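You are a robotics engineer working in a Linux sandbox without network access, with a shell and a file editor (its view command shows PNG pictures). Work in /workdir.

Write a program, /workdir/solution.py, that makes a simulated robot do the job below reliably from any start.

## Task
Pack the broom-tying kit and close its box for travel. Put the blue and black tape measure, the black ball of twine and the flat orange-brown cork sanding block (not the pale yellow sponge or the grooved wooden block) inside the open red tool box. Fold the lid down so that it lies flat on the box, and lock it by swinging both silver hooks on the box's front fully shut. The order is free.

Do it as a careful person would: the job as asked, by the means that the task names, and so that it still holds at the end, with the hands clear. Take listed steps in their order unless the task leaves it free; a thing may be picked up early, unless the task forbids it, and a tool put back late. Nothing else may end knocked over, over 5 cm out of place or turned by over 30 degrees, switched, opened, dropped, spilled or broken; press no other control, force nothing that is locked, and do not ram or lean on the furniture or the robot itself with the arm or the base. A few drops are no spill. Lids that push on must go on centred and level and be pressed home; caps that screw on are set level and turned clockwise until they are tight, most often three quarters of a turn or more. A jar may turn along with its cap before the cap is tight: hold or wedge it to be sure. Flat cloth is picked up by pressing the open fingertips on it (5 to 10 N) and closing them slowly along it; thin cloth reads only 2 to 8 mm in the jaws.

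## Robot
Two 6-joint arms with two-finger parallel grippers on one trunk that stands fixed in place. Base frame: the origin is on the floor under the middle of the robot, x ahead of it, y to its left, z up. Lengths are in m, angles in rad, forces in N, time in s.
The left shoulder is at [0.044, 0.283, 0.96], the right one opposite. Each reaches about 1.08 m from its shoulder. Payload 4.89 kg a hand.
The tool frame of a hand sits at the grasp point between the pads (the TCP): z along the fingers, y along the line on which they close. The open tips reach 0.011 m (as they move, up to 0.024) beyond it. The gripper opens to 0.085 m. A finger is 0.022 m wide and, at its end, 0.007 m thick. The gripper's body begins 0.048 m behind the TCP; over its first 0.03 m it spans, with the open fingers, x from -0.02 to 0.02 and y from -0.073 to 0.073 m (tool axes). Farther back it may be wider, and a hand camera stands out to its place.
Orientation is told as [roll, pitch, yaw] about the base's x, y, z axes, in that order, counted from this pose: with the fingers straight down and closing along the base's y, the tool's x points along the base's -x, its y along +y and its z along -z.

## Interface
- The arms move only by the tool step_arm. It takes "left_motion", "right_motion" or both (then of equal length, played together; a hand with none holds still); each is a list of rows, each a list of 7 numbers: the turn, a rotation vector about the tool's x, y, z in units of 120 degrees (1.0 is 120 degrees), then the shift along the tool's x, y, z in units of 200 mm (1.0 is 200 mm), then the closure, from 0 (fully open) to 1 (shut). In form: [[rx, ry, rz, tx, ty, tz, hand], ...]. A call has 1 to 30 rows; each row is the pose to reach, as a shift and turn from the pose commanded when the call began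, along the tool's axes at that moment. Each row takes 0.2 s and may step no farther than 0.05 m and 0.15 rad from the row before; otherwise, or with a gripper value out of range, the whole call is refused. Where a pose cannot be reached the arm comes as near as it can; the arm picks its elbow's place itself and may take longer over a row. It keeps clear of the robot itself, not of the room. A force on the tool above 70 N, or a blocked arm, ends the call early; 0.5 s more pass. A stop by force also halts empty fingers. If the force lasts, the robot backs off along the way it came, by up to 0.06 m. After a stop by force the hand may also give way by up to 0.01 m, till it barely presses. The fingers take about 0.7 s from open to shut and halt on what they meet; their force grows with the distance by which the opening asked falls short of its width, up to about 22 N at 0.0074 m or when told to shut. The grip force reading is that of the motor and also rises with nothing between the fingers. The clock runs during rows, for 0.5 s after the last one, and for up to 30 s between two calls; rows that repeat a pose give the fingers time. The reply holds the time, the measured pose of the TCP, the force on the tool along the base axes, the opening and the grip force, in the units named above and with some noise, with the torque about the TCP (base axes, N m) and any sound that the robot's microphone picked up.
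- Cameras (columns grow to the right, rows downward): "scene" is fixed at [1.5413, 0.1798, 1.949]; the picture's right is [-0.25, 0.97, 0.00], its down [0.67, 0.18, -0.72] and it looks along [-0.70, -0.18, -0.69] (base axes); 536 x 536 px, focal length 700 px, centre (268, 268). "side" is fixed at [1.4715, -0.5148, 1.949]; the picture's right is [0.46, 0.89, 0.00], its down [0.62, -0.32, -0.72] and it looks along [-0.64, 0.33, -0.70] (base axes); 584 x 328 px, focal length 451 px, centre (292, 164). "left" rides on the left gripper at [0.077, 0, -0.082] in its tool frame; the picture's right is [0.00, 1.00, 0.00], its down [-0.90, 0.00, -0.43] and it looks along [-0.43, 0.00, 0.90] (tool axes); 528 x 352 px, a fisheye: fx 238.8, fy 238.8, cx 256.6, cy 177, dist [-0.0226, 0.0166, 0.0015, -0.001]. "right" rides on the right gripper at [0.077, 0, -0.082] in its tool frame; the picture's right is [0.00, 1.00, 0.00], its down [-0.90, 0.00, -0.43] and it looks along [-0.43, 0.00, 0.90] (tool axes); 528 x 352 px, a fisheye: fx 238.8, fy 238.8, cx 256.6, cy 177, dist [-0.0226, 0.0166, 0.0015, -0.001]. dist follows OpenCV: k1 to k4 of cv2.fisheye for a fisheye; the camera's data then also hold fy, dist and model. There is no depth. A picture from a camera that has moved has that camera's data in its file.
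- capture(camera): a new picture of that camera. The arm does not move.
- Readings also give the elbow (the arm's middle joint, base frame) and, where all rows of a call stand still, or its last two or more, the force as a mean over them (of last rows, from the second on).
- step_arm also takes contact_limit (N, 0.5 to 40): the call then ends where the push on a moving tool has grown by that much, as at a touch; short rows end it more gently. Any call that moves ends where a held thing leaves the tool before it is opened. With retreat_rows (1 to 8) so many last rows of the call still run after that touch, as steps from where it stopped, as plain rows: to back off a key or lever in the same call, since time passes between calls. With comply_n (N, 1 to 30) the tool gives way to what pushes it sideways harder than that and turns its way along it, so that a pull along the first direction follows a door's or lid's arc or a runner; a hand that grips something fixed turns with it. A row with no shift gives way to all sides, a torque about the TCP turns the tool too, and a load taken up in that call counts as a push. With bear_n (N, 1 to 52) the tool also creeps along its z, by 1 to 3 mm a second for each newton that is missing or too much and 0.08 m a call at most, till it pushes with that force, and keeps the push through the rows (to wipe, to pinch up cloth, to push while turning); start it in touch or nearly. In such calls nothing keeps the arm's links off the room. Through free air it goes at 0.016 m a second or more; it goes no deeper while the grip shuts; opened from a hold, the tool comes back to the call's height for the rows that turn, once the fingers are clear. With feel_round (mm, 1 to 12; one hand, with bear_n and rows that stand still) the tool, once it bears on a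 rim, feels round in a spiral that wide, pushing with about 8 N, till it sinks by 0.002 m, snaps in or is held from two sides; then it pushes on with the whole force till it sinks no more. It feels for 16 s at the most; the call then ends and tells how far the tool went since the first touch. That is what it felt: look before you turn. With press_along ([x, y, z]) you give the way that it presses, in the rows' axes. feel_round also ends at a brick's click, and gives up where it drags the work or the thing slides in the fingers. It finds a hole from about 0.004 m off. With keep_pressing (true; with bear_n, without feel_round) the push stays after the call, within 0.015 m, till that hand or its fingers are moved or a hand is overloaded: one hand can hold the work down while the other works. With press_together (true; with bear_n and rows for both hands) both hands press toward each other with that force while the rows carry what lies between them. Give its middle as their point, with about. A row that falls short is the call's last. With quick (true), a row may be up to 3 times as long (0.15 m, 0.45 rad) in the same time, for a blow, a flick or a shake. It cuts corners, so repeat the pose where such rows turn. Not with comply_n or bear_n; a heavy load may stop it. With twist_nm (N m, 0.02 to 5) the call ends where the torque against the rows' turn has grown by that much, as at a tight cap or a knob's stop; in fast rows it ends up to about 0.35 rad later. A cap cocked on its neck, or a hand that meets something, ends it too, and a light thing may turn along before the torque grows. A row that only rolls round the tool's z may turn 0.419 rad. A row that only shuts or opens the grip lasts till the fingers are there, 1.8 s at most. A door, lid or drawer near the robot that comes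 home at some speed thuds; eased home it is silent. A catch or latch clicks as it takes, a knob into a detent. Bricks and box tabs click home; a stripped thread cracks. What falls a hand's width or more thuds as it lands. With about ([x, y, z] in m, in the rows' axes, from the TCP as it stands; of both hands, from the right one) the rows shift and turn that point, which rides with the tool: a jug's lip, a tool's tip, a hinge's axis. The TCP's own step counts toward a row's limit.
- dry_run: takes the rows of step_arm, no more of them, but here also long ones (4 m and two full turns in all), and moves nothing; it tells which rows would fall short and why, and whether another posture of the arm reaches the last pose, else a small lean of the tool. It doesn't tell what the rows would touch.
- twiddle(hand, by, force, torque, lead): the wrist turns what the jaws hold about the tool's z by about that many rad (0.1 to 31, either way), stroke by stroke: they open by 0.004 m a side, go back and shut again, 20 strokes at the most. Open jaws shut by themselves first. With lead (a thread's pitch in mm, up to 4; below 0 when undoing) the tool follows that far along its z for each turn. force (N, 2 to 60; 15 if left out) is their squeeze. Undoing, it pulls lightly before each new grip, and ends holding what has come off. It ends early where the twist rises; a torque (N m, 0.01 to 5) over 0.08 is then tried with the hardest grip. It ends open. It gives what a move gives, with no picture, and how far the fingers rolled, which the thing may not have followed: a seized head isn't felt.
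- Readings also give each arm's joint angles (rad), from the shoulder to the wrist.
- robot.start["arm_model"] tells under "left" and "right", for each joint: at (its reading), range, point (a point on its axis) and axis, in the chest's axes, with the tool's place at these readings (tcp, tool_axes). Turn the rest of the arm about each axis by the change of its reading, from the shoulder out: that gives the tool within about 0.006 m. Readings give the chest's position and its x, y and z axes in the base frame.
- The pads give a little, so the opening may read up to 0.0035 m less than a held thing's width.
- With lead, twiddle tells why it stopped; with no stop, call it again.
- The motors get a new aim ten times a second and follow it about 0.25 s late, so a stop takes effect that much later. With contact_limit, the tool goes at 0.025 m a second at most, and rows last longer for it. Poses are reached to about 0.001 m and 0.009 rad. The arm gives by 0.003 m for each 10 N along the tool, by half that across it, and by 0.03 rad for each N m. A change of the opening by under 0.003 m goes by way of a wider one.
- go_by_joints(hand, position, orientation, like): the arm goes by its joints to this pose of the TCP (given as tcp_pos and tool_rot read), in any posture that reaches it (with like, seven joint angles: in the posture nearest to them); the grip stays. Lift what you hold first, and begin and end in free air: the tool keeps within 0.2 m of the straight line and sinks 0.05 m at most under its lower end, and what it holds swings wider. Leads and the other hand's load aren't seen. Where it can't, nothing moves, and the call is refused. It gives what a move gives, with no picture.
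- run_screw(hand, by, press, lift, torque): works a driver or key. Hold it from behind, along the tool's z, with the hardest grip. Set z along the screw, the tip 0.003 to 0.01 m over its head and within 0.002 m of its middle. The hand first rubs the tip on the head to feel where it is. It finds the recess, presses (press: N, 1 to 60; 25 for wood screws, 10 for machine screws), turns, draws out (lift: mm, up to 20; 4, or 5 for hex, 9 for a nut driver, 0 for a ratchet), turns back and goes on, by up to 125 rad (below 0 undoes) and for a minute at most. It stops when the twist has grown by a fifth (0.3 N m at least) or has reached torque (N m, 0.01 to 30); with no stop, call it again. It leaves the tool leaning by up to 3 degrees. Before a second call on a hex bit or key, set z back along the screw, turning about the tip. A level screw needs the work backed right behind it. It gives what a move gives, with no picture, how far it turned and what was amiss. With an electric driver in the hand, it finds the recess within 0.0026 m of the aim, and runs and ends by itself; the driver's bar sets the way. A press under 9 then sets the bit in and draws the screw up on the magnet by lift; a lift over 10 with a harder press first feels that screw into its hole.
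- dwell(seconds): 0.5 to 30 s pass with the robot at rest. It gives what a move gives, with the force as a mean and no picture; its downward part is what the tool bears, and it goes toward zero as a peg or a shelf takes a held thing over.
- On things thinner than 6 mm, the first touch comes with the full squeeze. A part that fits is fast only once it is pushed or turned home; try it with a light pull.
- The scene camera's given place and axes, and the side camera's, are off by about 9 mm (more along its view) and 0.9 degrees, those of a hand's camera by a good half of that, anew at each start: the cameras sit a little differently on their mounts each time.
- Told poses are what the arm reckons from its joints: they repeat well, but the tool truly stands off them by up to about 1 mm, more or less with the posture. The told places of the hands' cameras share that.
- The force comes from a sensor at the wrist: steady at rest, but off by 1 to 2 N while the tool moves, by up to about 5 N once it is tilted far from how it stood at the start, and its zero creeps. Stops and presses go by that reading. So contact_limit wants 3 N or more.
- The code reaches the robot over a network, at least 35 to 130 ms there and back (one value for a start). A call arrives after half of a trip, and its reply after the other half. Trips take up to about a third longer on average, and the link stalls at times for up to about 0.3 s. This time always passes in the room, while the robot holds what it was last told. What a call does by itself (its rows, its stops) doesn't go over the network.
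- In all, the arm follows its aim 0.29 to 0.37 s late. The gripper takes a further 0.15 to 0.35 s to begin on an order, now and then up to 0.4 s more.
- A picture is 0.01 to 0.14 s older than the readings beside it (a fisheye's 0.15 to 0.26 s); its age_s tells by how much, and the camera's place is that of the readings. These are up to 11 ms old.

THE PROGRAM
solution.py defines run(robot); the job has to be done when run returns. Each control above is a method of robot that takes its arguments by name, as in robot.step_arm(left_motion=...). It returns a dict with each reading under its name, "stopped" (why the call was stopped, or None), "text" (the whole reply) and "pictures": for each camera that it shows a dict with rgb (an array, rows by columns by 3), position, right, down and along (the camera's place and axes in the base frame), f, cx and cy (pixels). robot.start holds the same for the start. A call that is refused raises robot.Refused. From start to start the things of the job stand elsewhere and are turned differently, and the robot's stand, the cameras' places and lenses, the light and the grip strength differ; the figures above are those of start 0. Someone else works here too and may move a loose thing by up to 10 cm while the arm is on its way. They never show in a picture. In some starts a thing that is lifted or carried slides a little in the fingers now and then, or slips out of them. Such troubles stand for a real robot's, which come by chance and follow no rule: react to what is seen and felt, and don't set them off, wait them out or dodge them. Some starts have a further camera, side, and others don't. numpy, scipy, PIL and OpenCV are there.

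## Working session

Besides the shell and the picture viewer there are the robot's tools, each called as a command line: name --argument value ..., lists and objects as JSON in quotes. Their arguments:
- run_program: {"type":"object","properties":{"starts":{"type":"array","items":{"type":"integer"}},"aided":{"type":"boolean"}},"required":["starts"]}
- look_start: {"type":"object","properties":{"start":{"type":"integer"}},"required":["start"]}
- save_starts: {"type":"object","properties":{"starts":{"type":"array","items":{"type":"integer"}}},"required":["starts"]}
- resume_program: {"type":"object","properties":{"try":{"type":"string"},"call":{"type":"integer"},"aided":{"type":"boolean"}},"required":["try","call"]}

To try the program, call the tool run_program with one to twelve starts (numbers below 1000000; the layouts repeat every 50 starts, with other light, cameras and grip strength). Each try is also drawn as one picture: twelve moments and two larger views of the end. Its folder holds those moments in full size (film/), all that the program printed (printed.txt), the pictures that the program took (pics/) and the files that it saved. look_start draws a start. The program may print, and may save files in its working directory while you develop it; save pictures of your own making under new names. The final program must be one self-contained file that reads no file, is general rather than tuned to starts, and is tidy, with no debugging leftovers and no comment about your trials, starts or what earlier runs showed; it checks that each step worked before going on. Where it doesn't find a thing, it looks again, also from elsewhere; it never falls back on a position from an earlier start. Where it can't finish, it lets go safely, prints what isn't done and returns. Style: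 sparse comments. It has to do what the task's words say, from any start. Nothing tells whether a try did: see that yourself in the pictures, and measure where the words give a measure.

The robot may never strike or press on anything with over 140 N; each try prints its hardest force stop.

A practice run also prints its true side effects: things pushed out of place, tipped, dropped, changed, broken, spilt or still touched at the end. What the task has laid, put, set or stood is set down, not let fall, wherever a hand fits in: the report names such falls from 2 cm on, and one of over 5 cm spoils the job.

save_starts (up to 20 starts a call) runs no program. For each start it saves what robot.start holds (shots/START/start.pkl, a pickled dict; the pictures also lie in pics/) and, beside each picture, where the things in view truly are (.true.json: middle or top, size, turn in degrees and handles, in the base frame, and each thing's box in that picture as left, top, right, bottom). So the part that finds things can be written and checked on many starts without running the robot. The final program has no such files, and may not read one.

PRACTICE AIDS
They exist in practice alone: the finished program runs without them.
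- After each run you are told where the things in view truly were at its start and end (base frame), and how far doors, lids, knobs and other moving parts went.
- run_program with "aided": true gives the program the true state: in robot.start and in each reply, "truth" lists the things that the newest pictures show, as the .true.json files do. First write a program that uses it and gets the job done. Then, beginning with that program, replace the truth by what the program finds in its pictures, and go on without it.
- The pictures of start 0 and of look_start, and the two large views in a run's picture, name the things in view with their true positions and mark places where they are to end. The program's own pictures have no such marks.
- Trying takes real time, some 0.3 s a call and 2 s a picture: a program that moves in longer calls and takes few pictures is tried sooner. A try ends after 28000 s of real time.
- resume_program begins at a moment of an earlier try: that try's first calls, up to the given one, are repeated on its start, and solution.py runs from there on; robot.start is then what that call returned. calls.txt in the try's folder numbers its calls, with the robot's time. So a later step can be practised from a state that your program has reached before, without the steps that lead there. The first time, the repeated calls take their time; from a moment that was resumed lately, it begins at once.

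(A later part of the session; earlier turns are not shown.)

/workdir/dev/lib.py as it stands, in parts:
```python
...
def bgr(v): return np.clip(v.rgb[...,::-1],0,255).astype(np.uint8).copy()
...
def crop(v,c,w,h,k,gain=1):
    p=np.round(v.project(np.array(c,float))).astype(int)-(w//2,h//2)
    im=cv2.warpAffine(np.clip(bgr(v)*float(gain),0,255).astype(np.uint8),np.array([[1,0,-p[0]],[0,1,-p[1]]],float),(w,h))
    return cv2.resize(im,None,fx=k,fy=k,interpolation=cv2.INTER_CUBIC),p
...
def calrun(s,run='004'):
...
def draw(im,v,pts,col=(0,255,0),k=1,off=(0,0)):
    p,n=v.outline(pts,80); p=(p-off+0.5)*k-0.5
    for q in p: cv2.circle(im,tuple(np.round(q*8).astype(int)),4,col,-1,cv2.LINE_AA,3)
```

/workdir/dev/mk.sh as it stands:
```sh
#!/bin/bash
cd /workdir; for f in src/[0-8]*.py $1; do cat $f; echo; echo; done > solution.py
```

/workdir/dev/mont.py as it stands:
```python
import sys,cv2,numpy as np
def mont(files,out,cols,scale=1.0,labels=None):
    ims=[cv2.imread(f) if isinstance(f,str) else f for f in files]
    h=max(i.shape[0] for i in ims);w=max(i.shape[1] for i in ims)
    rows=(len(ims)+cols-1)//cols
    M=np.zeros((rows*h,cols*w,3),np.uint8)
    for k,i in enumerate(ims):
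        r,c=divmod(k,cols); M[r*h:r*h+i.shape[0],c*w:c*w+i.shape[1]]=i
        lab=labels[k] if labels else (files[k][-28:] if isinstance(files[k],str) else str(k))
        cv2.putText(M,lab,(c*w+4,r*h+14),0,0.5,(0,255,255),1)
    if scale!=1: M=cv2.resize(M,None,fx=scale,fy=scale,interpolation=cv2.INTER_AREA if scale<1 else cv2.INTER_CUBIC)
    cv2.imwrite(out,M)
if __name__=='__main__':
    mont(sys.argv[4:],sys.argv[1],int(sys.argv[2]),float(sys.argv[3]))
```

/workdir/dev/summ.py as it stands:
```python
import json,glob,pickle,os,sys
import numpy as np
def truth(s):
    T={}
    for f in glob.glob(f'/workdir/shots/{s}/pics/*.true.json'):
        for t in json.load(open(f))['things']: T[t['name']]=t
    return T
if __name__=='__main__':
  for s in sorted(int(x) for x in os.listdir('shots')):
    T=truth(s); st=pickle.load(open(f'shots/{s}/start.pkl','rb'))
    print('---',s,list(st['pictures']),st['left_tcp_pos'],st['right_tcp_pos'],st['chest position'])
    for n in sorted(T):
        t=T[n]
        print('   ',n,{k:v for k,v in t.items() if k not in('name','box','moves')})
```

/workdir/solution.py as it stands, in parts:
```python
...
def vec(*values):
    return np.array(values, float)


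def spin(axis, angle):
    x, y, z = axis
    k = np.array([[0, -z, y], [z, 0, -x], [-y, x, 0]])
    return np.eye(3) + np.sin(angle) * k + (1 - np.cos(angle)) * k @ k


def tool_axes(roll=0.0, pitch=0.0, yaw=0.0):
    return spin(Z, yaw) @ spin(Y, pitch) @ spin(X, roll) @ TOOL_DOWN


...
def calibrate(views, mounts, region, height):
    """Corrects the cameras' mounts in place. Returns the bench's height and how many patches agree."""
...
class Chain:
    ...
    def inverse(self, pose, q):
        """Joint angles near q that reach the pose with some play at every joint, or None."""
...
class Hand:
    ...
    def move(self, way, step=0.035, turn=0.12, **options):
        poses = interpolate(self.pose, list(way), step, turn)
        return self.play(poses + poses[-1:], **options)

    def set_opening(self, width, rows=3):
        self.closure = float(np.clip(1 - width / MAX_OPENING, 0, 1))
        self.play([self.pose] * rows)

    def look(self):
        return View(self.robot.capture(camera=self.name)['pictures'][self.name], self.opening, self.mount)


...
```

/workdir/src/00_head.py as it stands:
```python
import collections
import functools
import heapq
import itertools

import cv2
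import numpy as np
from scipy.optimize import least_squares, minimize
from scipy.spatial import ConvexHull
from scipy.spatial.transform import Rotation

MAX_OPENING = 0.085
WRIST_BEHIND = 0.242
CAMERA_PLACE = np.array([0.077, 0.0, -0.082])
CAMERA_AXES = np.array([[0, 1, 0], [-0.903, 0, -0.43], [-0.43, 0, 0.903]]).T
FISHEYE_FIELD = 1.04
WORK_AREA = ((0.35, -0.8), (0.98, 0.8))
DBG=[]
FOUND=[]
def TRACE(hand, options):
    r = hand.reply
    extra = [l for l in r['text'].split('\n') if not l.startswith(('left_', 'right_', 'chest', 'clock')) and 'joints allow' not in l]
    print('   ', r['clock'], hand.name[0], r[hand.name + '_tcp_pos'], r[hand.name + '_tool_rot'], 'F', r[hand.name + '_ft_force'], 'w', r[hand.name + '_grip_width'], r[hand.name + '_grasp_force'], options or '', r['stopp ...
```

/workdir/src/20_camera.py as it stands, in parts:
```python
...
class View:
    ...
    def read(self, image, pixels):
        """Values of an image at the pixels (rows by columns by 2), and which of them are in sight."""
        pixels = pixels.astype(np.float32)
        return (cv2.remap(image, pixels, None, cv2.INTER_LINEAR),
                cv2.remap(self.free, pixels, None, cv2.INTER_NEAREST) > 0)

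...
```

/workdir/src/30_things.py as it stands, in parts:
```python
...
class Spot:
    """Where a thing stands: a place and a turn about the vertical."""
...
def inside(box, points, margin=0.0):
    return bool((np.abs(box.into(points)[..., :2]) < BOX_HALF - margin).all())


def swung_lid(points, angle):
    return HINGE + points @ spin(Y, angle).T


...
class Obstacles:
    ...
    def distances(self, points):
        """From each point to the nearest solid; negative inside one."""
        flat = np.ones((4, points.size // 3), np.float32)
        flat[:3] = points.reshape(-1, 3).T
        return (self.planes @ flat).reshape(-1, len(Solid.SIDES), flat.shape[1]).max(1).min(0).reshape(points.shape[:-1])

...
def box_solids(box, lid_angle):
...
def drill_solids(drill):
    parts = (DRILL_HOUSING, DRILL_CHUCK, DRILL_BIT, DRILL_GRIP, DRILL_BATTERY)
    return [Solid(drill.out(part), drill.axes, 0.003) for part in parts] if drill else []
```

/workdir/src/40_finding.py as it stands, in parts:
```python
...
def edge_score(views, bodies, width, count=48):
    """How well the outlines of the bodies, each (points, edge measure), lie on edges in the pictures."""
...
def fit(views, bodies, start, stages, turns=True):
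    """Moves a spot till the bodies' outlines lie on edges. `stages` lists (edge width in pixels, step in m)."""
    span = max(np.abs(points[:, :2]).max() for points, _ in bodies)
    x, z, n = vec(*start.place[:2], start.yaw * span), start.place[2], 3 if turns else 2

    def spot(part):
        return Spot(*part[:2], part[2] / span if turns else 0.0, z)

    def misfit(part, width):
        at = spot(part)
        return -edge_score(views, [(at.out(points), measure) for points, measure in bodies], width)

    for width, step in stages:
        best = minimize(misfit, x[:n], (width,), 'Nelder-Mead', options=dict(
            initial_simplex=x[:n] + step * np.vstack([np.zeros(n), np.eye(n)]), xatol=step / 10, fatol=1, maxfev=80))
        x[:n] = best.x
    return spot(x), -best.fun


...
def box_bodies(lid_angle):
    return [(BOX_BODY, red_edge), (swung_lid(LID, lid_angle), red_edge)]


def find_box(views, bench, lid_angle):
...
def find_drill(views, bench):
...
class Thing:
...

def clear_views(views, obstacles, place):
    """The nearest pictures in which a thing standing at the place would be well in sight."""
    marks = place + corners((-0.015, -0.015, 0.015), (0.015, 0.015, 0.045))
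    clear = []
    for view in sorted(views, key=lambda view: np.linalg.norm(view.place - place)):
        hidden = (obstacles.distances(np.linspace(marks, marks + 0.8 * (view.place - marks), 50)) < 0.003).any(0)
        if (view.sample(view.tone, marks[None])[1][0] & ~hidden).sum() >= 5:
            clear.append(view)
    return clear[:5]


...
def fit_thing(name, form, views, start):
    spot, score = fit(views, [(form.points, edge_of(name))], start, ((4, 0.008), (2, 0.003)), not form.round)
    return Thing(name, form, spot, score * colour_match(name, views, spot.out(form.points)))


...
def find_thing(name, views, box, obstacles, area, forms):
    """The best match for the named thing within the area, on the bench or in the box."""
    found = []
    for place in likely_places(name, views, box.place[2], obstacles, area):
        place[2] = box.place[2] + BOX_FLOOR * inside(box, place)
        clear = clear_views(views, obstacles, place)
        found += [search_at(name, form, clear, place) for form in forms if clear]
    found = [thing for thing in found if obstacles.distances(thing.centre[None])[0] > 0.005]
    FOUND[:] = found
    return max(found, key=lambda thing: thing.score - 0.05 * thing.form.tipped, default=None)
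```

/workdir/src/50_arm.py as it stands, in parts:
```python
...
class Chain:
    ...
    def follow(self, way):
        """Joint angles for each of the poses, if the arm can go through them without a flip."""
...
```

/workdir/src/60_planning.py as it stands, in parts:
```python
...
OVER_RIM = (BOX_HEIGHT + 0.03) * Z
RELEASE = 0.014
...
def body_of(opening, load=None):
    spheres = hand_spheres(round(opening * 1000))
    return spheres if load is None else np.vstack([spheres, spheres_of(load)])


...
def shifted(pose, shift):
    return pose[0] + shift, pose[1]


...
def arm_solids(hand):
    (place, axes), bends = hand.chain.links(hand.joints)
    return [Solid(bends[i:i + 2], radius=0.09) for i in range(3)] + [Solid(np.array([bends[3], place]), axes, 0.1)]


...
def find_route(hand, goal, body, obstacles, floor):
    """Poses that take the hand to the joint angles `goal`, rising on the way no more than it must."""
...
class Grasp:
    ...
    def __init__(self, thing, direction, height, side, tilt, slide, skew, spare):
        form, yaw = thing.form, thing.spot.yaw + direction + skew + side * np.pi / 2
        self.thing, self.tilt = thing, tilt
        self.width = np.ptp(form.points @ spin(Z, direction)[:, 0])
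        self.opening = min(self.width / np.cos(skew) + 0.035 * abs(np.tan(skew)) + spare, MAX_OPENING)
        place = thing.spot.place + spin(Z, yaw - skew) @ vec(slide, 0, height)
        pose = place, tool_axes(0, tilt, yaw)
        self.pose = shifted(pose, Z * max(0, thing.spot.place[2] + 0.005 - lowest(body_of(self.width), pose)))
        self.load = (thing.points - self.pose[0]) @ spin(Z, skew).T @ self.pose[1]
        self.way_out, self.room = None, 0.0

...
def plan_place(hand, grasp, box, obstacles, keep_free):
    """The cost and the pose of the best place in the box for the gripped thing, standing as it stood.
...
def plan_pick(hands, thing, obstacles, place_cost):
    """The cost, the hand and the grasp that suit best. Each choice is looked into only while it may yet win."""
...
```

```bash
cd /workdir; cat > src/70_job.py <<'EOF'
# ---------------------------------------------------------------- the job

# Viewpoints as (x, y, z, pitch, yaw) of the tool.
VIEWPOINTS = {
    'left': [(0.55, 0.15, 1.22, 0, 0), (0.55, 0.22, 1.2, 0, 1), (0.55, 0.3, 1.14, -0.55, 0),
             (0.55, 0.4, 1.2, 0, -1), (0.5, 0.5, 1.22, 0, -0.6)],
    'right': [(0.55, -0.1, 1.2, 0, 0), (0.62, -0.15, 1.2, 0, -1), (0.52, -0.25, 1.14, -0.55, 0),
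              (0.62, -0.35, 1.2, 0, 1), (0.55, -0.42, 1.2, 0, 0)]}
FURTHER_VIEWPOINTS = {
    'left': [(0.68, 0.1, 1.23, 0, -1.4), (0.68, 0.3, 1.23, 0, 1.4), (0.42, 0.2, 1.15, 0.2, 0), (0.65, 0.55, 1.2, 0, 0)],
    'right': [(0.42, -0.1, 1.15, 0.2, 0), (0.74, -0.1, 1.21, 0, -1.5), (0.76, -0.25, 1.19, -0.2, 0),
              (0.6, -0.6, 1.17, 0, 0.8), (0.42, -0.45, 1.15, 0.2, 0)]}
PARKED = {'left': (0.42, 0.58, 1.27, 0, -0.3), 'right': (0.42, -0.6, 1.27, 0, 0.3)}
GOOD_MATCH = 0.45


class Setback(Exception):
    """A step didn't work out, and the scene has to be looked at again."""


def viewpoint(x, y, z, pitch, yaw):
    return vec(x, y, z), tool_axes(0, pitch, yaw)


def lid_pose(box, degrees, side, depth=0.019, gap=0.0):
    """The open fingers astride the lid's front wall: one pushes it from behind (side 1) or bears its rim (side -1)."""
    lean = np.radians(np.interp(degrees, (5, 50, 62, 105), (55, 40, 38, 27)))
    axes = spin(Y, -lean) @ tool_axes(0, 0, np.pi / 2)
    edge = swung_lid(vec(-LID_LENGTH, 0, LID_DEPTH * (side > 0)), np.radians(degrees))
    across = side * (MAX_OPENING / 2 - gap) * vec(np.cos(lean), 0, np.sin(lean))
    return box.out(edge + (depth - 0.011) * axes[:, 2] - across), box.axes @ axes


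def hook_pose(box, pivot, degrees, slope, back=0.0):
    """The shut fingers behind the tab of a hook that stands at that angle."""
    swing = spin(X, np.radians(degrees))
    axes = swing @ tool_axes(0, slope - np.pi / 2, 0)
    return box.out(pivot + swing @ vec(-0.01, -0.019, 0.05) - (0.024 + back) * axes[:, 2]), box.axes @ axes


class Job:
    def __init__(self, robot):
        self.hands = self.right, self.left = Hand(robot, 'right'), Hand(robot, 'left')
        self.bench = self.box = self.drill = None
        self.lid_angle = LID_OPEN
        self.things, self.packed, self.hooks_shut = {}, set(), set()

    # ------------------------------------------------------------ getting about

    def fixtures(self):
        return box_solids(self.box, self.lid_angle) + drill_solids(self.drill) if self.box else []

    def solids(self, without=None):
        return self.fixtures() + [thing.solid for name, thing in self.things.items() if name != without]

    def travel(self, hand, pose, without=None):
        other = self.left if hand is self.right else self.right
        obstacles = Obstacles(self.solids(without) + arm_solids(other))
        goal, body = hand.chain.inverse(pose), body_of(hand.opening, hand.load)
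        floor = self.bench + 0.07 if self.box else 1.08
        route = None if goal is None else find_route(hand, goal, body, obstacles, floor)
        if route is None:
            raise Setback(f'no free way for the {hand.name} hand')
        if not hand.move(route + [pose], step=0.03 if hand.load is not None else 0.045, turn=0.14):
            raise Setback(f'the {hand.name} hand was stopped on its way')

    def park(self, hand):
        pose = viewpoint(*PARKED[hand.name])
        if np.linalg.norm(hand.pose[0] - pose[0]) > 0.02:
            self.travel(hand, pose)

    def make_way_for(self, hand):
        self.park(self.left if hand is self.right else self.right)

    # ------------------------------------------------------------ looking

    def pictures(self, hand, poses):
        self.make_way_for(hand)
        if hand.opening < 0.08:
            hand.set_opening(MAX_OPENING)
        views = []
        for pose in poses:
            try:
                self.travel(hand, pose)
            except Setback as setback:
                print('skipped a viewpoint:', setback)
            views.append(hand.look())
        return views

    def tour(self, viewpoints):
        return [view for hand in (self.left, self.right)
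                for view in self.pictures(hand, [viewpoint(*point) for point in viewpoints[hand.name]])]

    def survey(self):
        """Finds everything anew; looks from further viewpoints if something is missing."""
        views = []
        for viewpoints in (VIEWPOINTS, FURTHER_VIEWPOINTS):
            views += self.tour(viewpoints)
            if self.bench is None:
                height, agreeing = calibrate(views, [hand.camera for hand in self.hands])
                NOTE('calibrated', height, agreeing)
                if agreeing < 100:
                    continue
                self.bench = height
            box, score = find_box(views, self.bench, self.lid_angle)
            NOTE('box', box, score)
            if score < 0.15:
                continue
            self.box, self.drill = box, find_drill(views, self.bench)[0]
            NOTE('drill', self.drill)
            if self.find_things(views):
                return
        if self.box is None:
            raise Setback('the tool box was not found')

    def find_things(self, views):
        obstacles = Obstacles(self.fixtures())
        for name, forms in FORMS.items():
            thing = find_thing(name, views, self.box, obstacles, WORK_AREA, forms)
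            NOTE('found', thing)
            self.things.pop(name, None)
            if thing and thing.score > GOOD_MATCH:
                self.things[name] = thing
                (self.packed.add if inside(self.box, thing.centre) else self.packed.discard)(name)
        return set(self.things) | self.packed == set(FORMS)

    def check_box(self, views):
        """Corrects the box's place from new pictures."""
        box, score = fit(views, box_bodies(self.lid_angle), self.box, ((5, 0.008), (1.5, 0.002)))
        NOTE('box check', box, score)
        if score < 0.12 or np.linalg.norm(box.place - self.box.place) > 0.015:
            raise Setback('the box is not where it was')
        return box

    def check_thing(self, thing, view):
        """The thing as a new picture shows it, or None if the picture can't tell."""
        views = clear_views([view], Obstacles(self.solids(thing.name)), thing.spot.place)
        seen = fit_thing(thing.name, thing.form, views, thing.spot) if views else None
        NOTE('check', seen)
        return seen

    # ------------------------------------------------------------ packing

    def next_thing(self, names):
        """The thing that the others hinder least; of equals, the one that is hardest to get at."""
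        def hindrance(name):
            among, alone = (min(plan_pick(self.hands, self.things[name], Obstacles(solids), lambda *_: 0)[0], 20)
                            for solids in (self.solids(name), self.fixtures()))
            return among - 1.2 * alone + 50 * (among == 20)
        return min(names, key=hindrance) if len(names) > 1 else names[0]

    def best_place(self, hand, grasp):
        name = grasp.thing.name
        keep_free = sum(forms[0].size[:2].min() + 0.05 for other, forms in FORMS.items()
                        if other != name and other not in self.packed)
        return plan_place(hand, grasp, self.box, Obstacles(self.solids(name)), keep_free)

    def plan(self, name, hands):
        costs = {}

        def place_cost(hand, grasp):
            kind = hand.name, round(grasp.width, 2), grasp.tilt
            if kind not in costs:
                costs[kind] = self.best_place(hand, grasp)[0]
            return costs[kind]

        cost, hand, grasp = plan_pick(hands, self.things[name], Obstacles(self.solids(name)), place_cost)
        if grasp is None:
            raise Setback(f'no room to grip the {name}')
        NOTE('plan', name, hand.name, cost, grasp.width, grasp.opening, np.degrees(grasp.tilt), grasp.room)
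        return hand, grasp

    def hover(self, name):
        """Brings a hand over the thing, until a picture from there agrees with the plan."""
        hands = self.hands
        for _ in range(4):
            hand, grasp = self.plan(name, hands)
            hands = sorted(hands, key=lambda other: other is not hand)
            self.make_way_for(hand)
            hand.set_opening(grasp.opening)
            self.travel(hand, grasp.way_out[-1])
            seen = self.check_thing(grasp.thing, hand.look())
            if seen and seen.score < 0.35:
                raise Setback(f'the {name} is not where it was')
            if seen is None or apart(seen, grasp.thing) < 0.004:
                break
            self.things[name] = seen
        return hand, grasp

    def pick_up(self, hand, grasp):
        name = grasp.thing.name
        try:
            if not hand.move(grasp.way_out[-2::-1], step=0.005, contact_limit=5):
                if np.linalg.norm(hand.pose[0] - grasp.pose[0]) > 0.006:
                    raise Setback(f'the fingers met something on their way to the {name}')
            self.check_thing(grasp.thing, hand.look())
            hand.set_opening(0)
            if abs(hand.opening - grasp.width) > 0.008:
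                raise Setback(f'the fingers did not close on the {name} as they should')
        except Setback:
            hand.set_opening(grasp.opening)
            hand.move([pose for pose in grasp.way_out[:-1] if pose[0][2] > hand.pose[0][2]] + grasp.way_out[-1:], step=0.015)
            raise
        hand.load = grasp.load
        del self.things[name]
        hand.move(grasp.way_out[1:], step=0.012)
        self.check_hold(hand, grasp)

    def check_hold(self, hand, grasp):
        if hand.opening < min(grasp.width - 0.015, 0.02):
            hand.load = None
            raise Setback(f'the {grasp.thing.name} slipped out of the fingers')

    def put_down(self, hand, grasp):
        name, pose = grasp.thing.name, self.best_place(hand, grasp)[1]
        above = shifted(pose, OVER_RIM)
        try:
            self.travel(hand, above)
        finally:
            self.check_hold(hand, grasp)
        self.check_box([hand.look()])
        if hand.move([shifted(pose, 0.012 * Z)], step=0.005, contact_limit=5):
            hand.move([shifted(pose, -0.01 * Z)], step=0.0012, contact_limit=3.5)
        self.check_hold(hand, grasp)
        NOTE('set down', hand.pose[0] - pose[0])
        hand.set_opening(hand.opening + RELEASE + 0.002)
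        hand.load = None
        hand.move([above], step=0.02)
        points = grasp.load @ pose[1].T + pose[0]
        yaw = grasp.turn + np.arctan2(-pose[1][0, 1], pose[1][1, 1])
        thing = Thing(name, grasp.thing.form, Spot(*(points.min(0) + points.max(0))[:2] / 2, yaw, self.bench + BOX_FLOOR))
        seen = self.check_thing(thing, hand.look())
        self.things[name] = seen if seen and seen.score > 0.3 else thing
        self.packed.add(name)

    def pack(self):
        while len(self.packed) < len(FORMS):
            names = [name for name in self.things if name not in self.packed]
            if not names:
                raise Setback('not found: ' + ', '.join(sorted(set(FORMS) - self.packed)))
            hand, grasp = self.hover(self.next_thing(names))
            self.pick_up(hand, grasp)
            self.put_down(hand, grasp)

    # ------------------------------------------------------------ closing

    def look_at_box(self):
        poses = [(self.box.out(vec(x, y, z)), self.box.axes @ tool_axes(0, pitch, yaw))
                 for x, y, z, pitch, yaw in ((-0.03, 0.08, 0.35, 0, 0.9), (-0.03, -0.08, 0.35, 0, -0.9), (-0.2, 0, 0.28, -0.4, 0))]
        views = self.pictures(self.left, poses)
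        self.box = self.check_box(views)
        return views

    def close_lid(self):
        views = self.look_at_box()
        self.find_things(views)
        hand, box = self.left, self.box
        self.travel(hand, lid_pose(box, 105, 1, -0.04, 0.01))
        if not hand.move([lid_pose(box, 105, 1, gap=0.01)], step=0.005, contact_limit=5):
            hand.move([lid_pose(box, 105, 1, -0.04, 0.01)])
            raise Setback('the fingers met the lid')
        hand.move([lid_pose(box, a, 1) for a in range(105, 61, -3)])
        hand.move([lid_pose(box, a, -1) for a in range(48, 7, -3)])
        hand.move([lid_pose(box, 5, -1, 0.012), lid_pose(box, 3.6, -1, 0.007)], step=0.003)
        hand.move([lid_pose(box, 0.5, -1, 0), lid_pose(box, -1, -1, -0.004)], step=0.001)
        hand.move([lid_pose(box, 0, -1, -0.05)])
        self.lid_angle = 0.0
        self.look_at_box()

    def shut_hook(self, pivot):
        box, slope = self.box, np.radians(45)
        for hand in (self.left, self.right):
            if hand.chain.follow([hook_pose(box, pivot, a, slope, back) for a, back in ((69, 0.05), (69, 0), (30, 0), (-9, 0), (8, 0.06))]):
                break
        self.make_way_for(hand)
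        hand.set_opening(0)
        self.travel(hand, hook_pose(box, pivot, 69, slope, 0.05))
        hand.move([hook_pose(box, pivot, 69, slope)], step=0.005, contact_limit=5)
        hand.move([hook_pose(box, pivot, a, slope) for a in range(66, 11, -3)], contact_limit=6)
        hand.move([hook_pose(box, pivot, a, slope) for a in range(11, -10, -1)], contact_limit=4)
        hand.move([hook_pose(box, pivot, 8, slope), hook_pose(box, pivot, 8, slope, 0.06)], step=0.015)
        hand.set_opening(MAX_OPENING)
        hand.look()

    def work(self):
        for _ in range(6):
            try:
                self.survey()
                self.pack()
                break
            except Setback as setback:
                print('setback:', setback)
        else:
            return
        self.close_lid()
        for pivot in HOOK_PIVOTS:
            self.shut_hook(pivot)
        for hand in self.hands:
            self.park(hand)


def run(robot):
    Job(robot).work()
EOF
python3 - <<'EOF'
p='/workdir/src/40_finding.py'; s=open(p).read()
s=s.replace('''def clear_views''','''def apart(a, b):
    """How far any corner of a thing differs between two findings."""
    return np.linalg.norm(a.centre - b.centre if a.form.round else a.points - b.points, axis=-1).max()


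def clear_views''')
s=s.replace("found = [thing for thing in found if obstacles.distances(thing.centre[None])[0] > 0.005]","found = [thing for thing in found if obstacles.distances(thing.centre) > 0.005\n             and (area[0] < thing.centre[:2]).all() and (thing.centre[:2] < area[1]).all()]")
open(p,'w').write(s)
p='/workdir/src/60_planning.py'; s=open(p).read()
s=s.replace("self.thing, self.tilt = thing, tilt","self.thing, self.tilt, self.turn = thing, tilt, -direction - side * np.pi / 2")
open(p,'w').write(s)
p='/workdir/src/00_head.py'; s=open(p).read()
s=s[:s.index('def TRACE')]+'''LOG=open('trace.txt','w') if __name__!='lib' else None
def FMT(a):
    if isinstance(a,Thing): return f'{a.name[:4]}/f{FORMS[a.name].index(a.form)} {FMT(a.spot)} s={a.score:.2f}'
    if isinstance(a,Spot): return f'({a.place[0]:.4f},{a.place[1]:.4f},{np.degrees(a.yaw):.1f})'
    if isinstance(a,np.ndarray): return str(a.round(4).tolist())
    if isinstance(a,(float,np.floating)): return f'{a:.4g}'
    return str(a)
def NOTE(*a):
    if LOG: LOG.write('# '+' '.join(map(FMT,a))+'\\n'); LOG.flush()
def TRACE(hand, options):
    r = hand.reply
    extra = [l for l in r['text'].split('\\n') if not l.startswith(('left_', 'right_', 'chest', 'clock')) and 'joints allow' not in l]
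    print('   ', r['clock'], hand.name[0], r[hand.name + '_tcp_pos'], r[hand.name + '_tool_rot'], 'F', r[hand.name + '_ft_force'], 'w', r[hand.name + '_grip_width'], r[hand.name + '_grasp_force'], options or '', r['stopped'] or '', ' | '.join(extra), file=LOG, flush=True)
'''
open(p,'w').write(s)
EOF
dev/mk.sh; python3 -c "import ast;ast.parse(open('solution.py').read())"; wc -l solution.py
```

```text
1239 solution.py
```

run_program --starts '[1]'

```text
start 1: the program crashed; ended at 426 s after 149 calls; force stops 0; side effects: none; picture: runs/008_start1/film.png
truly, at the start (base frame, m): tape measure middle [0.643, -0.341, 0.893], turned -44.0 degrees; tool box middle [0.752, 0.15, 0.922], turned -90.0 degrees; ball of twine middle [0.57, -0.19, 0.895], turned 77.0 degrees; sanding block middle [0.543, -0.015, 0.875], turned 130.0 degrees; tool box lid middle [0.914, 0.15, 1.07], turned to 105.0 degrees (shut 0.0, open 105.0); left tool box latch middle [0.642, 0.242, 0.955], turned to 60.0 degrees (shut 0.0, open 60.0); right tool box latch middle [0.642, 0.002, 0.955], turned to 60.0 degrees (shut 0.0, open 60.0)
truly, at the end (base frame, m): tape measure middle [0.748, 0.128, 0.897], turned 45.0 degrees; tool box middle [0.752, 0.15, 0.922], turned -90.0 degrees; ball of twine middle [0.739, -0.01, 0.901], turned 89.0 degrees; sanding block middle [0.748, 0.248, 0.879], turned -90.0 degrees; tool box lid middle [0.75, 0.15, 1.017], turned to -0.0 degrees (shut 0.0, open 105.0); left tool box latch middle [0.642, 0.242, 0.955], turned to 60.0 degrees (shut 0.0, open 60.0); right tool box latch middle [0.642, 0.025, 0.974], turned to 0.0 degrees (shut 0.0, open 60.0)
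truly, parts that move: tool box lid turns from 0 (shut) to 105 (open) degrees: 105 at the start, -0 to 105 on the way, -0 at the end; left tool box latch turns from 0 (shut) to 60 (open) degrees: 60 at the start, 60 to 60 on the way, 60 at the end; right tool box latch turns from 0 (shut) to 60 (open) degrees: 60 at the start, -0 to 60 on the way, 0 at the end; drill direction switch slides from -5 (shut) to 5 (open) mm: 5 at the start, 5 to 5 on the way, 5 at the end; drill trigger slides from 0 (shut) to 8 (open) mm: -0 at the start, -0 to -0 on the way, -0 at the end; drill chuck turns from 0 (shut) to 360 (open) degrees: 0 at the start, 0 to 0 on the way, 0 at the end; drill battery release latch turns from 0 (shut) to 14 (open) degrees: -0 at the start, -0 to -0 on the way, -0 at the end
setback: the ball of twine is not where it was
Traceback (most recent call last):
  File "solution.py", line 1237, in run
    Job(robot).work()
    ~~~~~~~~~~~~~~~^^
  File "solution.py", line 1231, in work
    self.shut_hook(pivot)
    ~~~~~~~~~~~~~~^^^^^^^
  File "solution.py", line 1211, in shut_hook
    self.travel(hand, hook_pose(box, pivot, 69, slope, 0.05))
    ~~~~~~~~~~~^^^^^^^^^^^^^^^^^^^^^^^^^^^^^^^^^^^^^^^^^^^^^^
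  File "solution.py", line 997, in travel
    raise Setback(f'no free way for the {hand.name} hand')
<run_path>.Setback: no free way for the left hand
```

```bash
cd /workdir; ls runs/008_start1; wc -l src/*; grep -E "^#|stop|heard|contact" runs/008_start1/trace.txt | cut -c1-260
```

```text
calls.txt
film
film.png
pics
printed.txt
solution.py
trace.txt
   32 src/00_head.py
   60 src/10_geometry.py
   97 src/20_camera.py
   82 src/25_calib.py
  120 src/30_things.py
  202 src/40_finding.py
  124 src/50_arm.py
  201 src/60_planning.py
  303 src/70_job.py
 1221 total
# calibrated 0.8604 1005
# box (0.7484,0.1490,0.3) 0.3383
# drill (0.8143,-0.3840,81.2)
# found sand/f0 (0.5431,-0.0162,129.9) s=0.73
# found tape/f0 (0.6431,-0.3424,135.3) s=0.69
# found ball/f0 (0.5697,-0.1913,0.0) s=0.62
# plan sanding block left 0.4913 0.062 0.085 0 0.02884
# check sand/f0 (0.5406,-0.0176,130.0) s=0.60
    102.2 l [0.5432, -0.0162, 0.8838] [0.002, 0.007, -0.876] F [-0.3, -0.5, 0.3] w 0.0853 0.1 {'contact_limit': 5}  
# check sand/f0 (0.5422,-0.0178,130.6) s=0.51
# box check (0.7506,0.1487,-0.1) 0.1586
    118.5 l [0.7476, 0.2493, 0.9192] [0.0, 0.002, 1.576] F [0.0, -0.5, -0.9] w 0.0619 34.5 {'contact_limit': 5}  
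    120.1 l [0.7471, 0.249, 0.8998] [0.0, 0.002, 1.576] F [-0.4, -0.1, -0.5] w 0.0619 34.3 {'contact_limit': 5}  
    123.1 l [0.748, 0.2491, 0.8884] [0.0, 0.002, 1.576] F [-0.4, 0.6, -0.3] w 0.0619 34.4 {'contact_limit': 3.5} stopped in row 12 (left hand): the force on the tool changed by as much as was asked; the commanded pose now lies on the row's line, as far along a
# set down [0.0002, 0.0001, 0.0004]
# check sand/f0 (0.7467,0.2477,-89.4) s=0.64
# plan tape measure right 0.2107 0.031 0.055 7 0.06737
# check tape/f0 (0.6424,-0.3416,134.6) s=0.47
    146.1 r [0.6425, -0.3423, 0.8986] [0.005, 0.127, 2.363] F [0.2, 0.3, 0.2] w 0.0551 0.1 {'contact_limit': 5}  
# check None
# box check (0.7524,0.1481,-0.2) 0.1924
    169.2 r [0.749, 0.1288, 0.9345] [0.0, 0.127, -2.351] F [-0.1, 0.1, -2.9] w 0.032 34.8 {'contact_limit': 5}  
    170.8 r [0.7488, 0.1288, 0.9148] [0.0, 0.127, -2.351] F [-0.3, 0.5, -2.7] w 0.032 35.2 {'contact_limit': 5}  
    174.1 r [0.7488, 0.129, 0.903] [0.0, 0.127, -2.351] F [-0.3, 0.3, -3.0] w 0.032 35.0 {'contact_limit': 3.5} stopped in row 14 (right hand): the force on the tool changed by as much as was asked; the commanded pose now lies on the row's line, as far along a
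# set down [0.0003, -0.0, 0.0006]
# check tape/f0 (0.7486,0.1273,-134.7) s=0.48
# plan ball of twine right 0.1245 0.0726 0.085 0 0.07732
# check ball/f0 (0.5718,-0.1939,0.0) s=0.29
# box (0.7484,0.1489,0.5) 0.3352
# drill (0.8154,-0.3819,82.0)
# found sand/f0 (0.7503,0.2468,89.1) s=0.57
# found tape/f0 (0.7491,0.1277,63.1) s=0.17
# found ball/f0 (0.5699,-0.1909,0.0) s=0.62
# plan ball of twine right 0.07966 0.0726 0.085 7 0.09146
# check ball/f0 (0.5751,-0.1900,0.0) s=0.44
# plan ball of twine right 0.07703 0.0726 0.085 7 0.09059
# check ball/f0 (0.5740,-0.1893,0.0) s=0.43
    277.2 r [0.5752, -0.1896, 0.8954] [-0.003, 0.122, 0.527] F [-0.3, -0.4, 0.1] w 0.0853 0.0 {'contact_limit': 5}  
# check ball/f0 (0.5787,-0.1927,0.0) s=0.21
# box check (0.7524,0.1548,-0.4) 0.1991
    294.4 r [0.7487, 0.109, 0.966] [0.0, 0.122, -2.353] F [0.0, -0.4, -0.1] w 0.0721 34.9 {'contact_limit': 5} stopped in row 19 (right hand): the force on the tool changed by as much as was asked; the commanded pose now lies on the row's line, as far along as
# set down [0.0, 0.0001, 0.0676]
# check ball/f0 (0.7595,0.1223,0.0) s=0.00
# box check (0.7487,0.1482,0.1) 0.2969
# found sand/f0 (0.7465,0.2472,92.0) s=0.60
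# found tape/f0 (0.7470,0.1260,46.7) s=0.42
# found ball/f1 (0.4615,-0.6621,72.5) s=0.48
    341.0 l [0.921, 0.1478, 1.1418] [-0.473, 0.0, 1.576] F [0.1, -1.0, 0.3] w 0.0853 0.0 {'contact_limit': 5}  
    354.6 l [0.6608, 0.1477, 1.0215] [-0.962, 0.0, 1.578] F [1.3, -1.8, 0.6] w 0.0853 0.0   heard: thud
# box check (0.7469,0.1493,-0.2) 0.1353
    403.0 r [0.613, -0.0402, 0.9512] [1.302, -0.257, -0.75] F [-1.7, -1.2, -3.2] w 0.0 28.0 {'contact_limit': 5}  
    407.6 r [0.613, -0.0028, 1.0074] [0.295, -0.766, -0.21] F [-1.6, 0.0, -2.0] w 0.0 27.7 {'contact_limit': 6}  
    410.3 r [0.6139, 0.0054, 1.0112] [0.091, -0.783, -0.075] F [-1.4, -0.9, -2.0] w 0.0 28.2 {'contact_limit': 4} stopped in row 10 (right hand): the force on the tool changed by as much as was asked; the commanded pose now lies on the row's line, as far along
```

View /workdir/runs/008_start1/film.png

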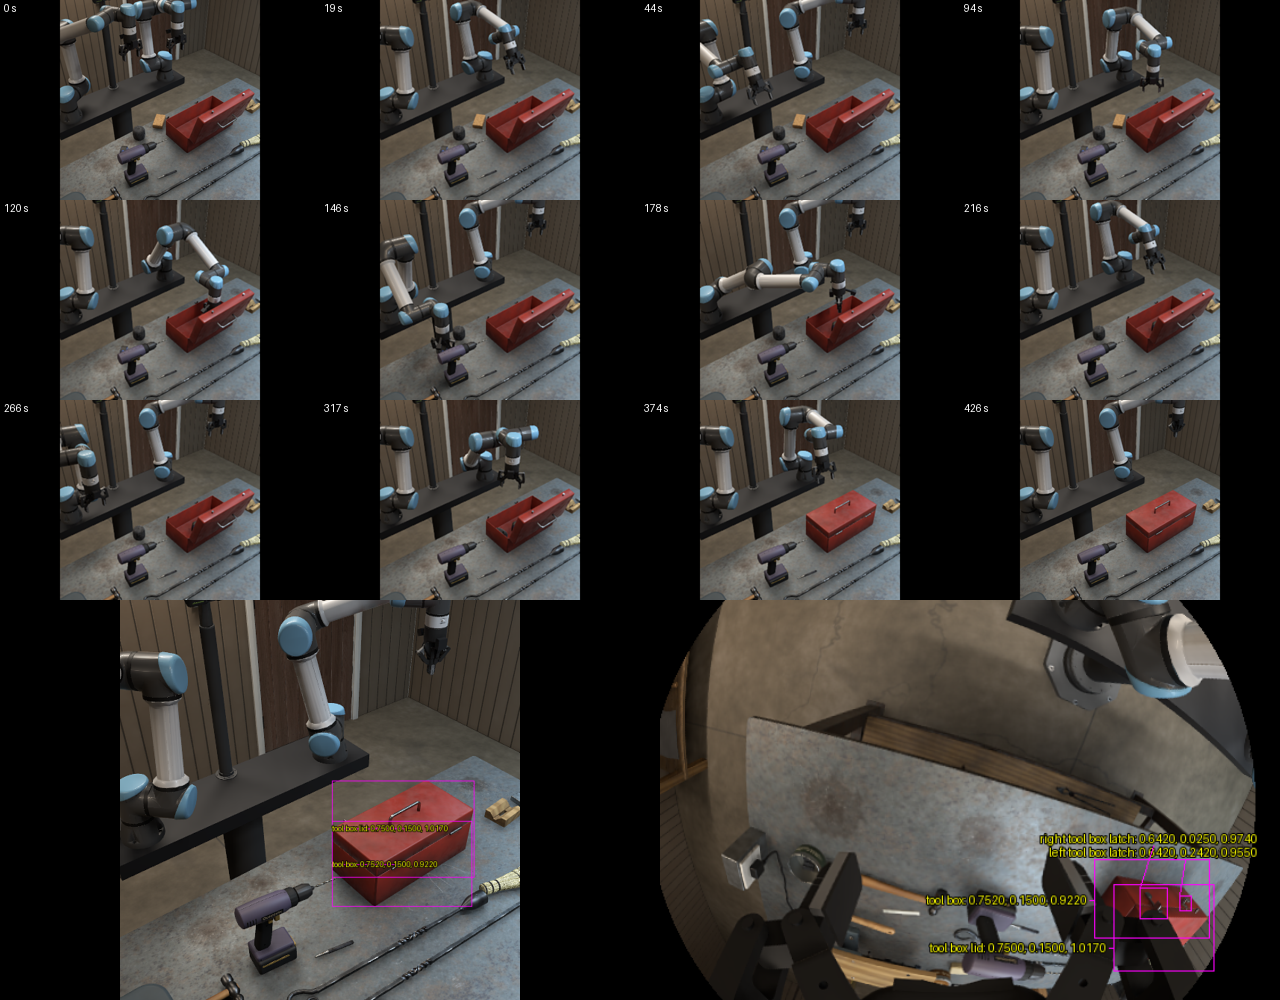

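```bash
cd /workdir; ls runs/008_start1/pics/*.png | xargs -n1 basename | tr '\n' ' '; cd dev; cat > t9.py <<'EOF'
from lib import *
h,V=calrun(1,'008'); A=sorted(V['left']+V['right'],key=lambda v:v.file)
for i,v in enumerate(A): v.i=i
sel=[v for v in A if v.place[2]<1.16 and not v.file.endswith('000_left.png')]
print([(os.path.basename(v.file),v.place.round(2).tolist()) for v in sel])
mont([bgr(v) for v in sel],'/workdir/view/a.png',4,0.75,[os.path.basename(v.file) for v in sel])
EOF
python3 t9.py
```

```text
000_left.png 000_right.png 000_scene.png 000_side.png 006_left.png 008_left.png 011_left.png 013_left.png 016_left.png 021_right.png 023_right.png 027_right.png 030_right.png 032_right.png 039_left.png 042_left.png 047_left.png 055_left.png 061_right.png 064_right.png 071_right.png 079_right.png 084_right.png 091_left.png 093_left.png 096_left.png 098_left.png 100_left.png 105_right.png 107_right.png 110_right.png 113_right.png 115_right.png 119_right.png 122_right.png 124_right.png 130_right.png 135_right.png 139_left.png 142_left.png 145_left.png 158_left.png 160_left.png 164_left.png 177_right.png cal 1 0.8604 1003 16.8 [4.84 0.04 0.08] [4.61 0.07 0.09]
[('039_left.png', [0.49, 0.04, 1.06]), ('042_left.png', [0.49, 0.04, 0.97]), ('047_left.png', [0.75, 0.17, 1.12]), ('055_left.png', [0.75, 0.17, 1.13]), ('061_right.png', [0.68, -0.38, 1.08]), ('064_right.png', [0.69, -0.39, 0.99]), ('071_right.png', [0.8, 0.18, 1.14]), ('079_right.png', [0.8, 0.17, 1.14]), ('084_right.png', [0.64, -0.15, 1.05]), ('119_right.png', [0.52, -0.22, 1.06]), ('122_right.png', [0.53, -0.22, 1.06]), ('124_right.png', [0.52, -0.22, 0.99]), ('130_right.png', [0.8, 0.16, 1.14]), ('135_right.png', [0.8, 0.16, 1.14]), ('177_right.png', [0.46, -0.0, 1.06])]
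```

View /workdir/view/a.png

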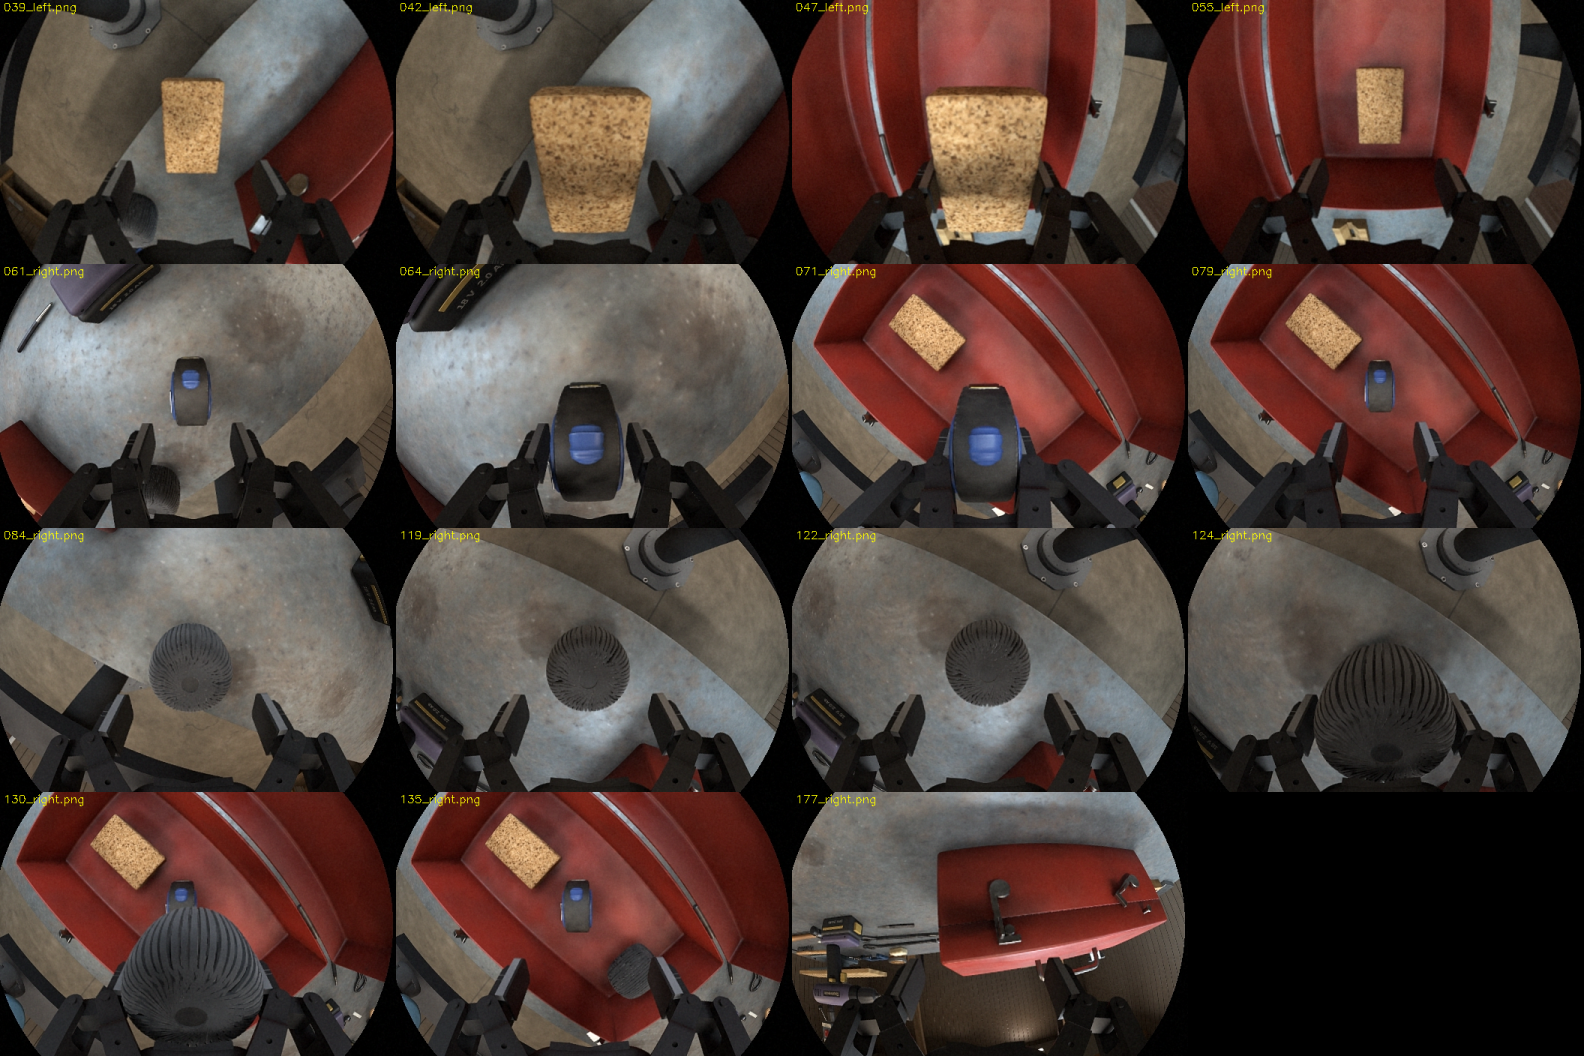

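```bash
cd /workdir/dev; cat > t10.py <<'EOF'
from lib import *
h,V=calrun(1,'008'); A={os.path.basename(v.file)[:3]:v for v in V['left']+V['right']}
def ball(R,H,p,q):
    t=np.linspace(0,np.pi/2,7)[:-1]; t=np.r_[t,1.52]
    return np.array([(R*np.cos(u)**(2/p)*np.cos(a),R*np.cos(u)**(2/p)*np.sin(a),0.035+s*H*np.sin(u)**(2/q)) for u in t for a in np.arange(24)*np.pi/12 for s in (1,-1)])
vs=[A[k] for k in ('084','119','122','124')]+V['right'][1:6]
f=lambda x,w:-edge_score(vs,[(Spot(x[0],x[1],0,h).out(ball(*x[2:4],x[4]*100,x[5]*100)),dark_edge)],w,96)
x=vec(0.57,-0.19,0.0365,0.035,0.026,0.026)
for w in (4,2,2):
    r=minimize(f,x,(w,),'Nelder-Mead',options=dict(initial_simplex=x+0.002*np.vstack([np.zeros(6),np.eye(6)]),maxfev=500,xatol=1e-4,fatol=1)); x=r.x; print(x.round(4),r.fun)
def tape(L,T,zc,H,b):
    P=[]
    for y,i in ((T-b,0),(T,b)):
        for s in (1,-1):
            P+=[(e*(L-i),s*y,0.001+i) for e in (1,-1)]+[((L-i)*np.cos(a),s*y,zc+(H-zc-i)*np.sin(a)) for a in np.linspace(0,np.pi,11)]
    return np.array(P)
vt=[A[k] for k in ('061','064')]+V['right'][1:6]
g=lambda x,w:-edge_score(vt,[(Spot(x[0],x[1],x[2]*30,h).out(tape(*x[3:])),dark_edge)],w,96)
y=vec(0.643,-0.341,np.radians(136)/30,0.036,0.0155,0.031,0.067,0.002)
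for w in (4,2,2):
    r=minimize(g,y,(w,),'Nelder-Mead',options=dict(initial_simplex=y+0.002*np.vstack([np.zeros(8),np.eye(8)]),maxfev=700,xatol=1e-4,fatol=1)); y=r.x; print(y.round(4),r.fun)
ims=[]
for k in ('084','119','124'):
    v=A[k]; im,p=crop(v,(0.57,-0.19,0.895),230,230,2,1.8); draw(im,v,Spot(x[0],x[1],0,h).out(ball(*x[2:4],x[4]*100,x[5]*100)),k=2,off=p); draw(im,v,Spot(x[0],x[1],0,h).out(BALL),(0,0,255),k=2,off=p); ims.append(im)
for k in ('061','064'):
    v=A[k]; im,p=crop(v,(0.643,-0.341,0.895),230,230,2,1.8); sp=Spot(y[0],y[1],y[2]*30,h); draw(im,v,sp.out(tape(*y[3:])),k=2,off=p); draw(im,v,sp.out(TAPE),(0,0,255),k=2,off=p); ims.append(im)
v=A['039']; im,p=crop(v,(0.543,-0.015,0.875),230,230,2,1.2); draw(im,v,Spot(0.5422,-0.017,np.radians(130),h).out(BLOCK),k=2,off=p); ims.append(im)
mont(ims,'/workdir/view/a.png',3,0.9)
EOF
python3 t10.py
```

```text
[ 0.5692 -0.1907  0.0384  0.045   0.0188  0.037 ] -0.7306968559653072
[ 0.5704 -0.1899  0.0383  0.0452  0.0192  0.0364] -0.6954347922585228
[ 0.5704 -0.19    0.0381  0.0403  0.0256  0.0428] -0.6966628196022727
[ 0.6427 -0.3418  0.0798  0.037   0.0165  0.0314  0.0681  0.0013] -0.6996857877263052
[ 0.6431 -0.342   0.0793  0.0356  0.0165  0.0298  0.0699  0.004 ] -0.6939943964609843
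[ 0.643  -0.342   0.0794  0.0357  0.0165  0.0293  0.0698  0.0038] -0.6942011667582804
```

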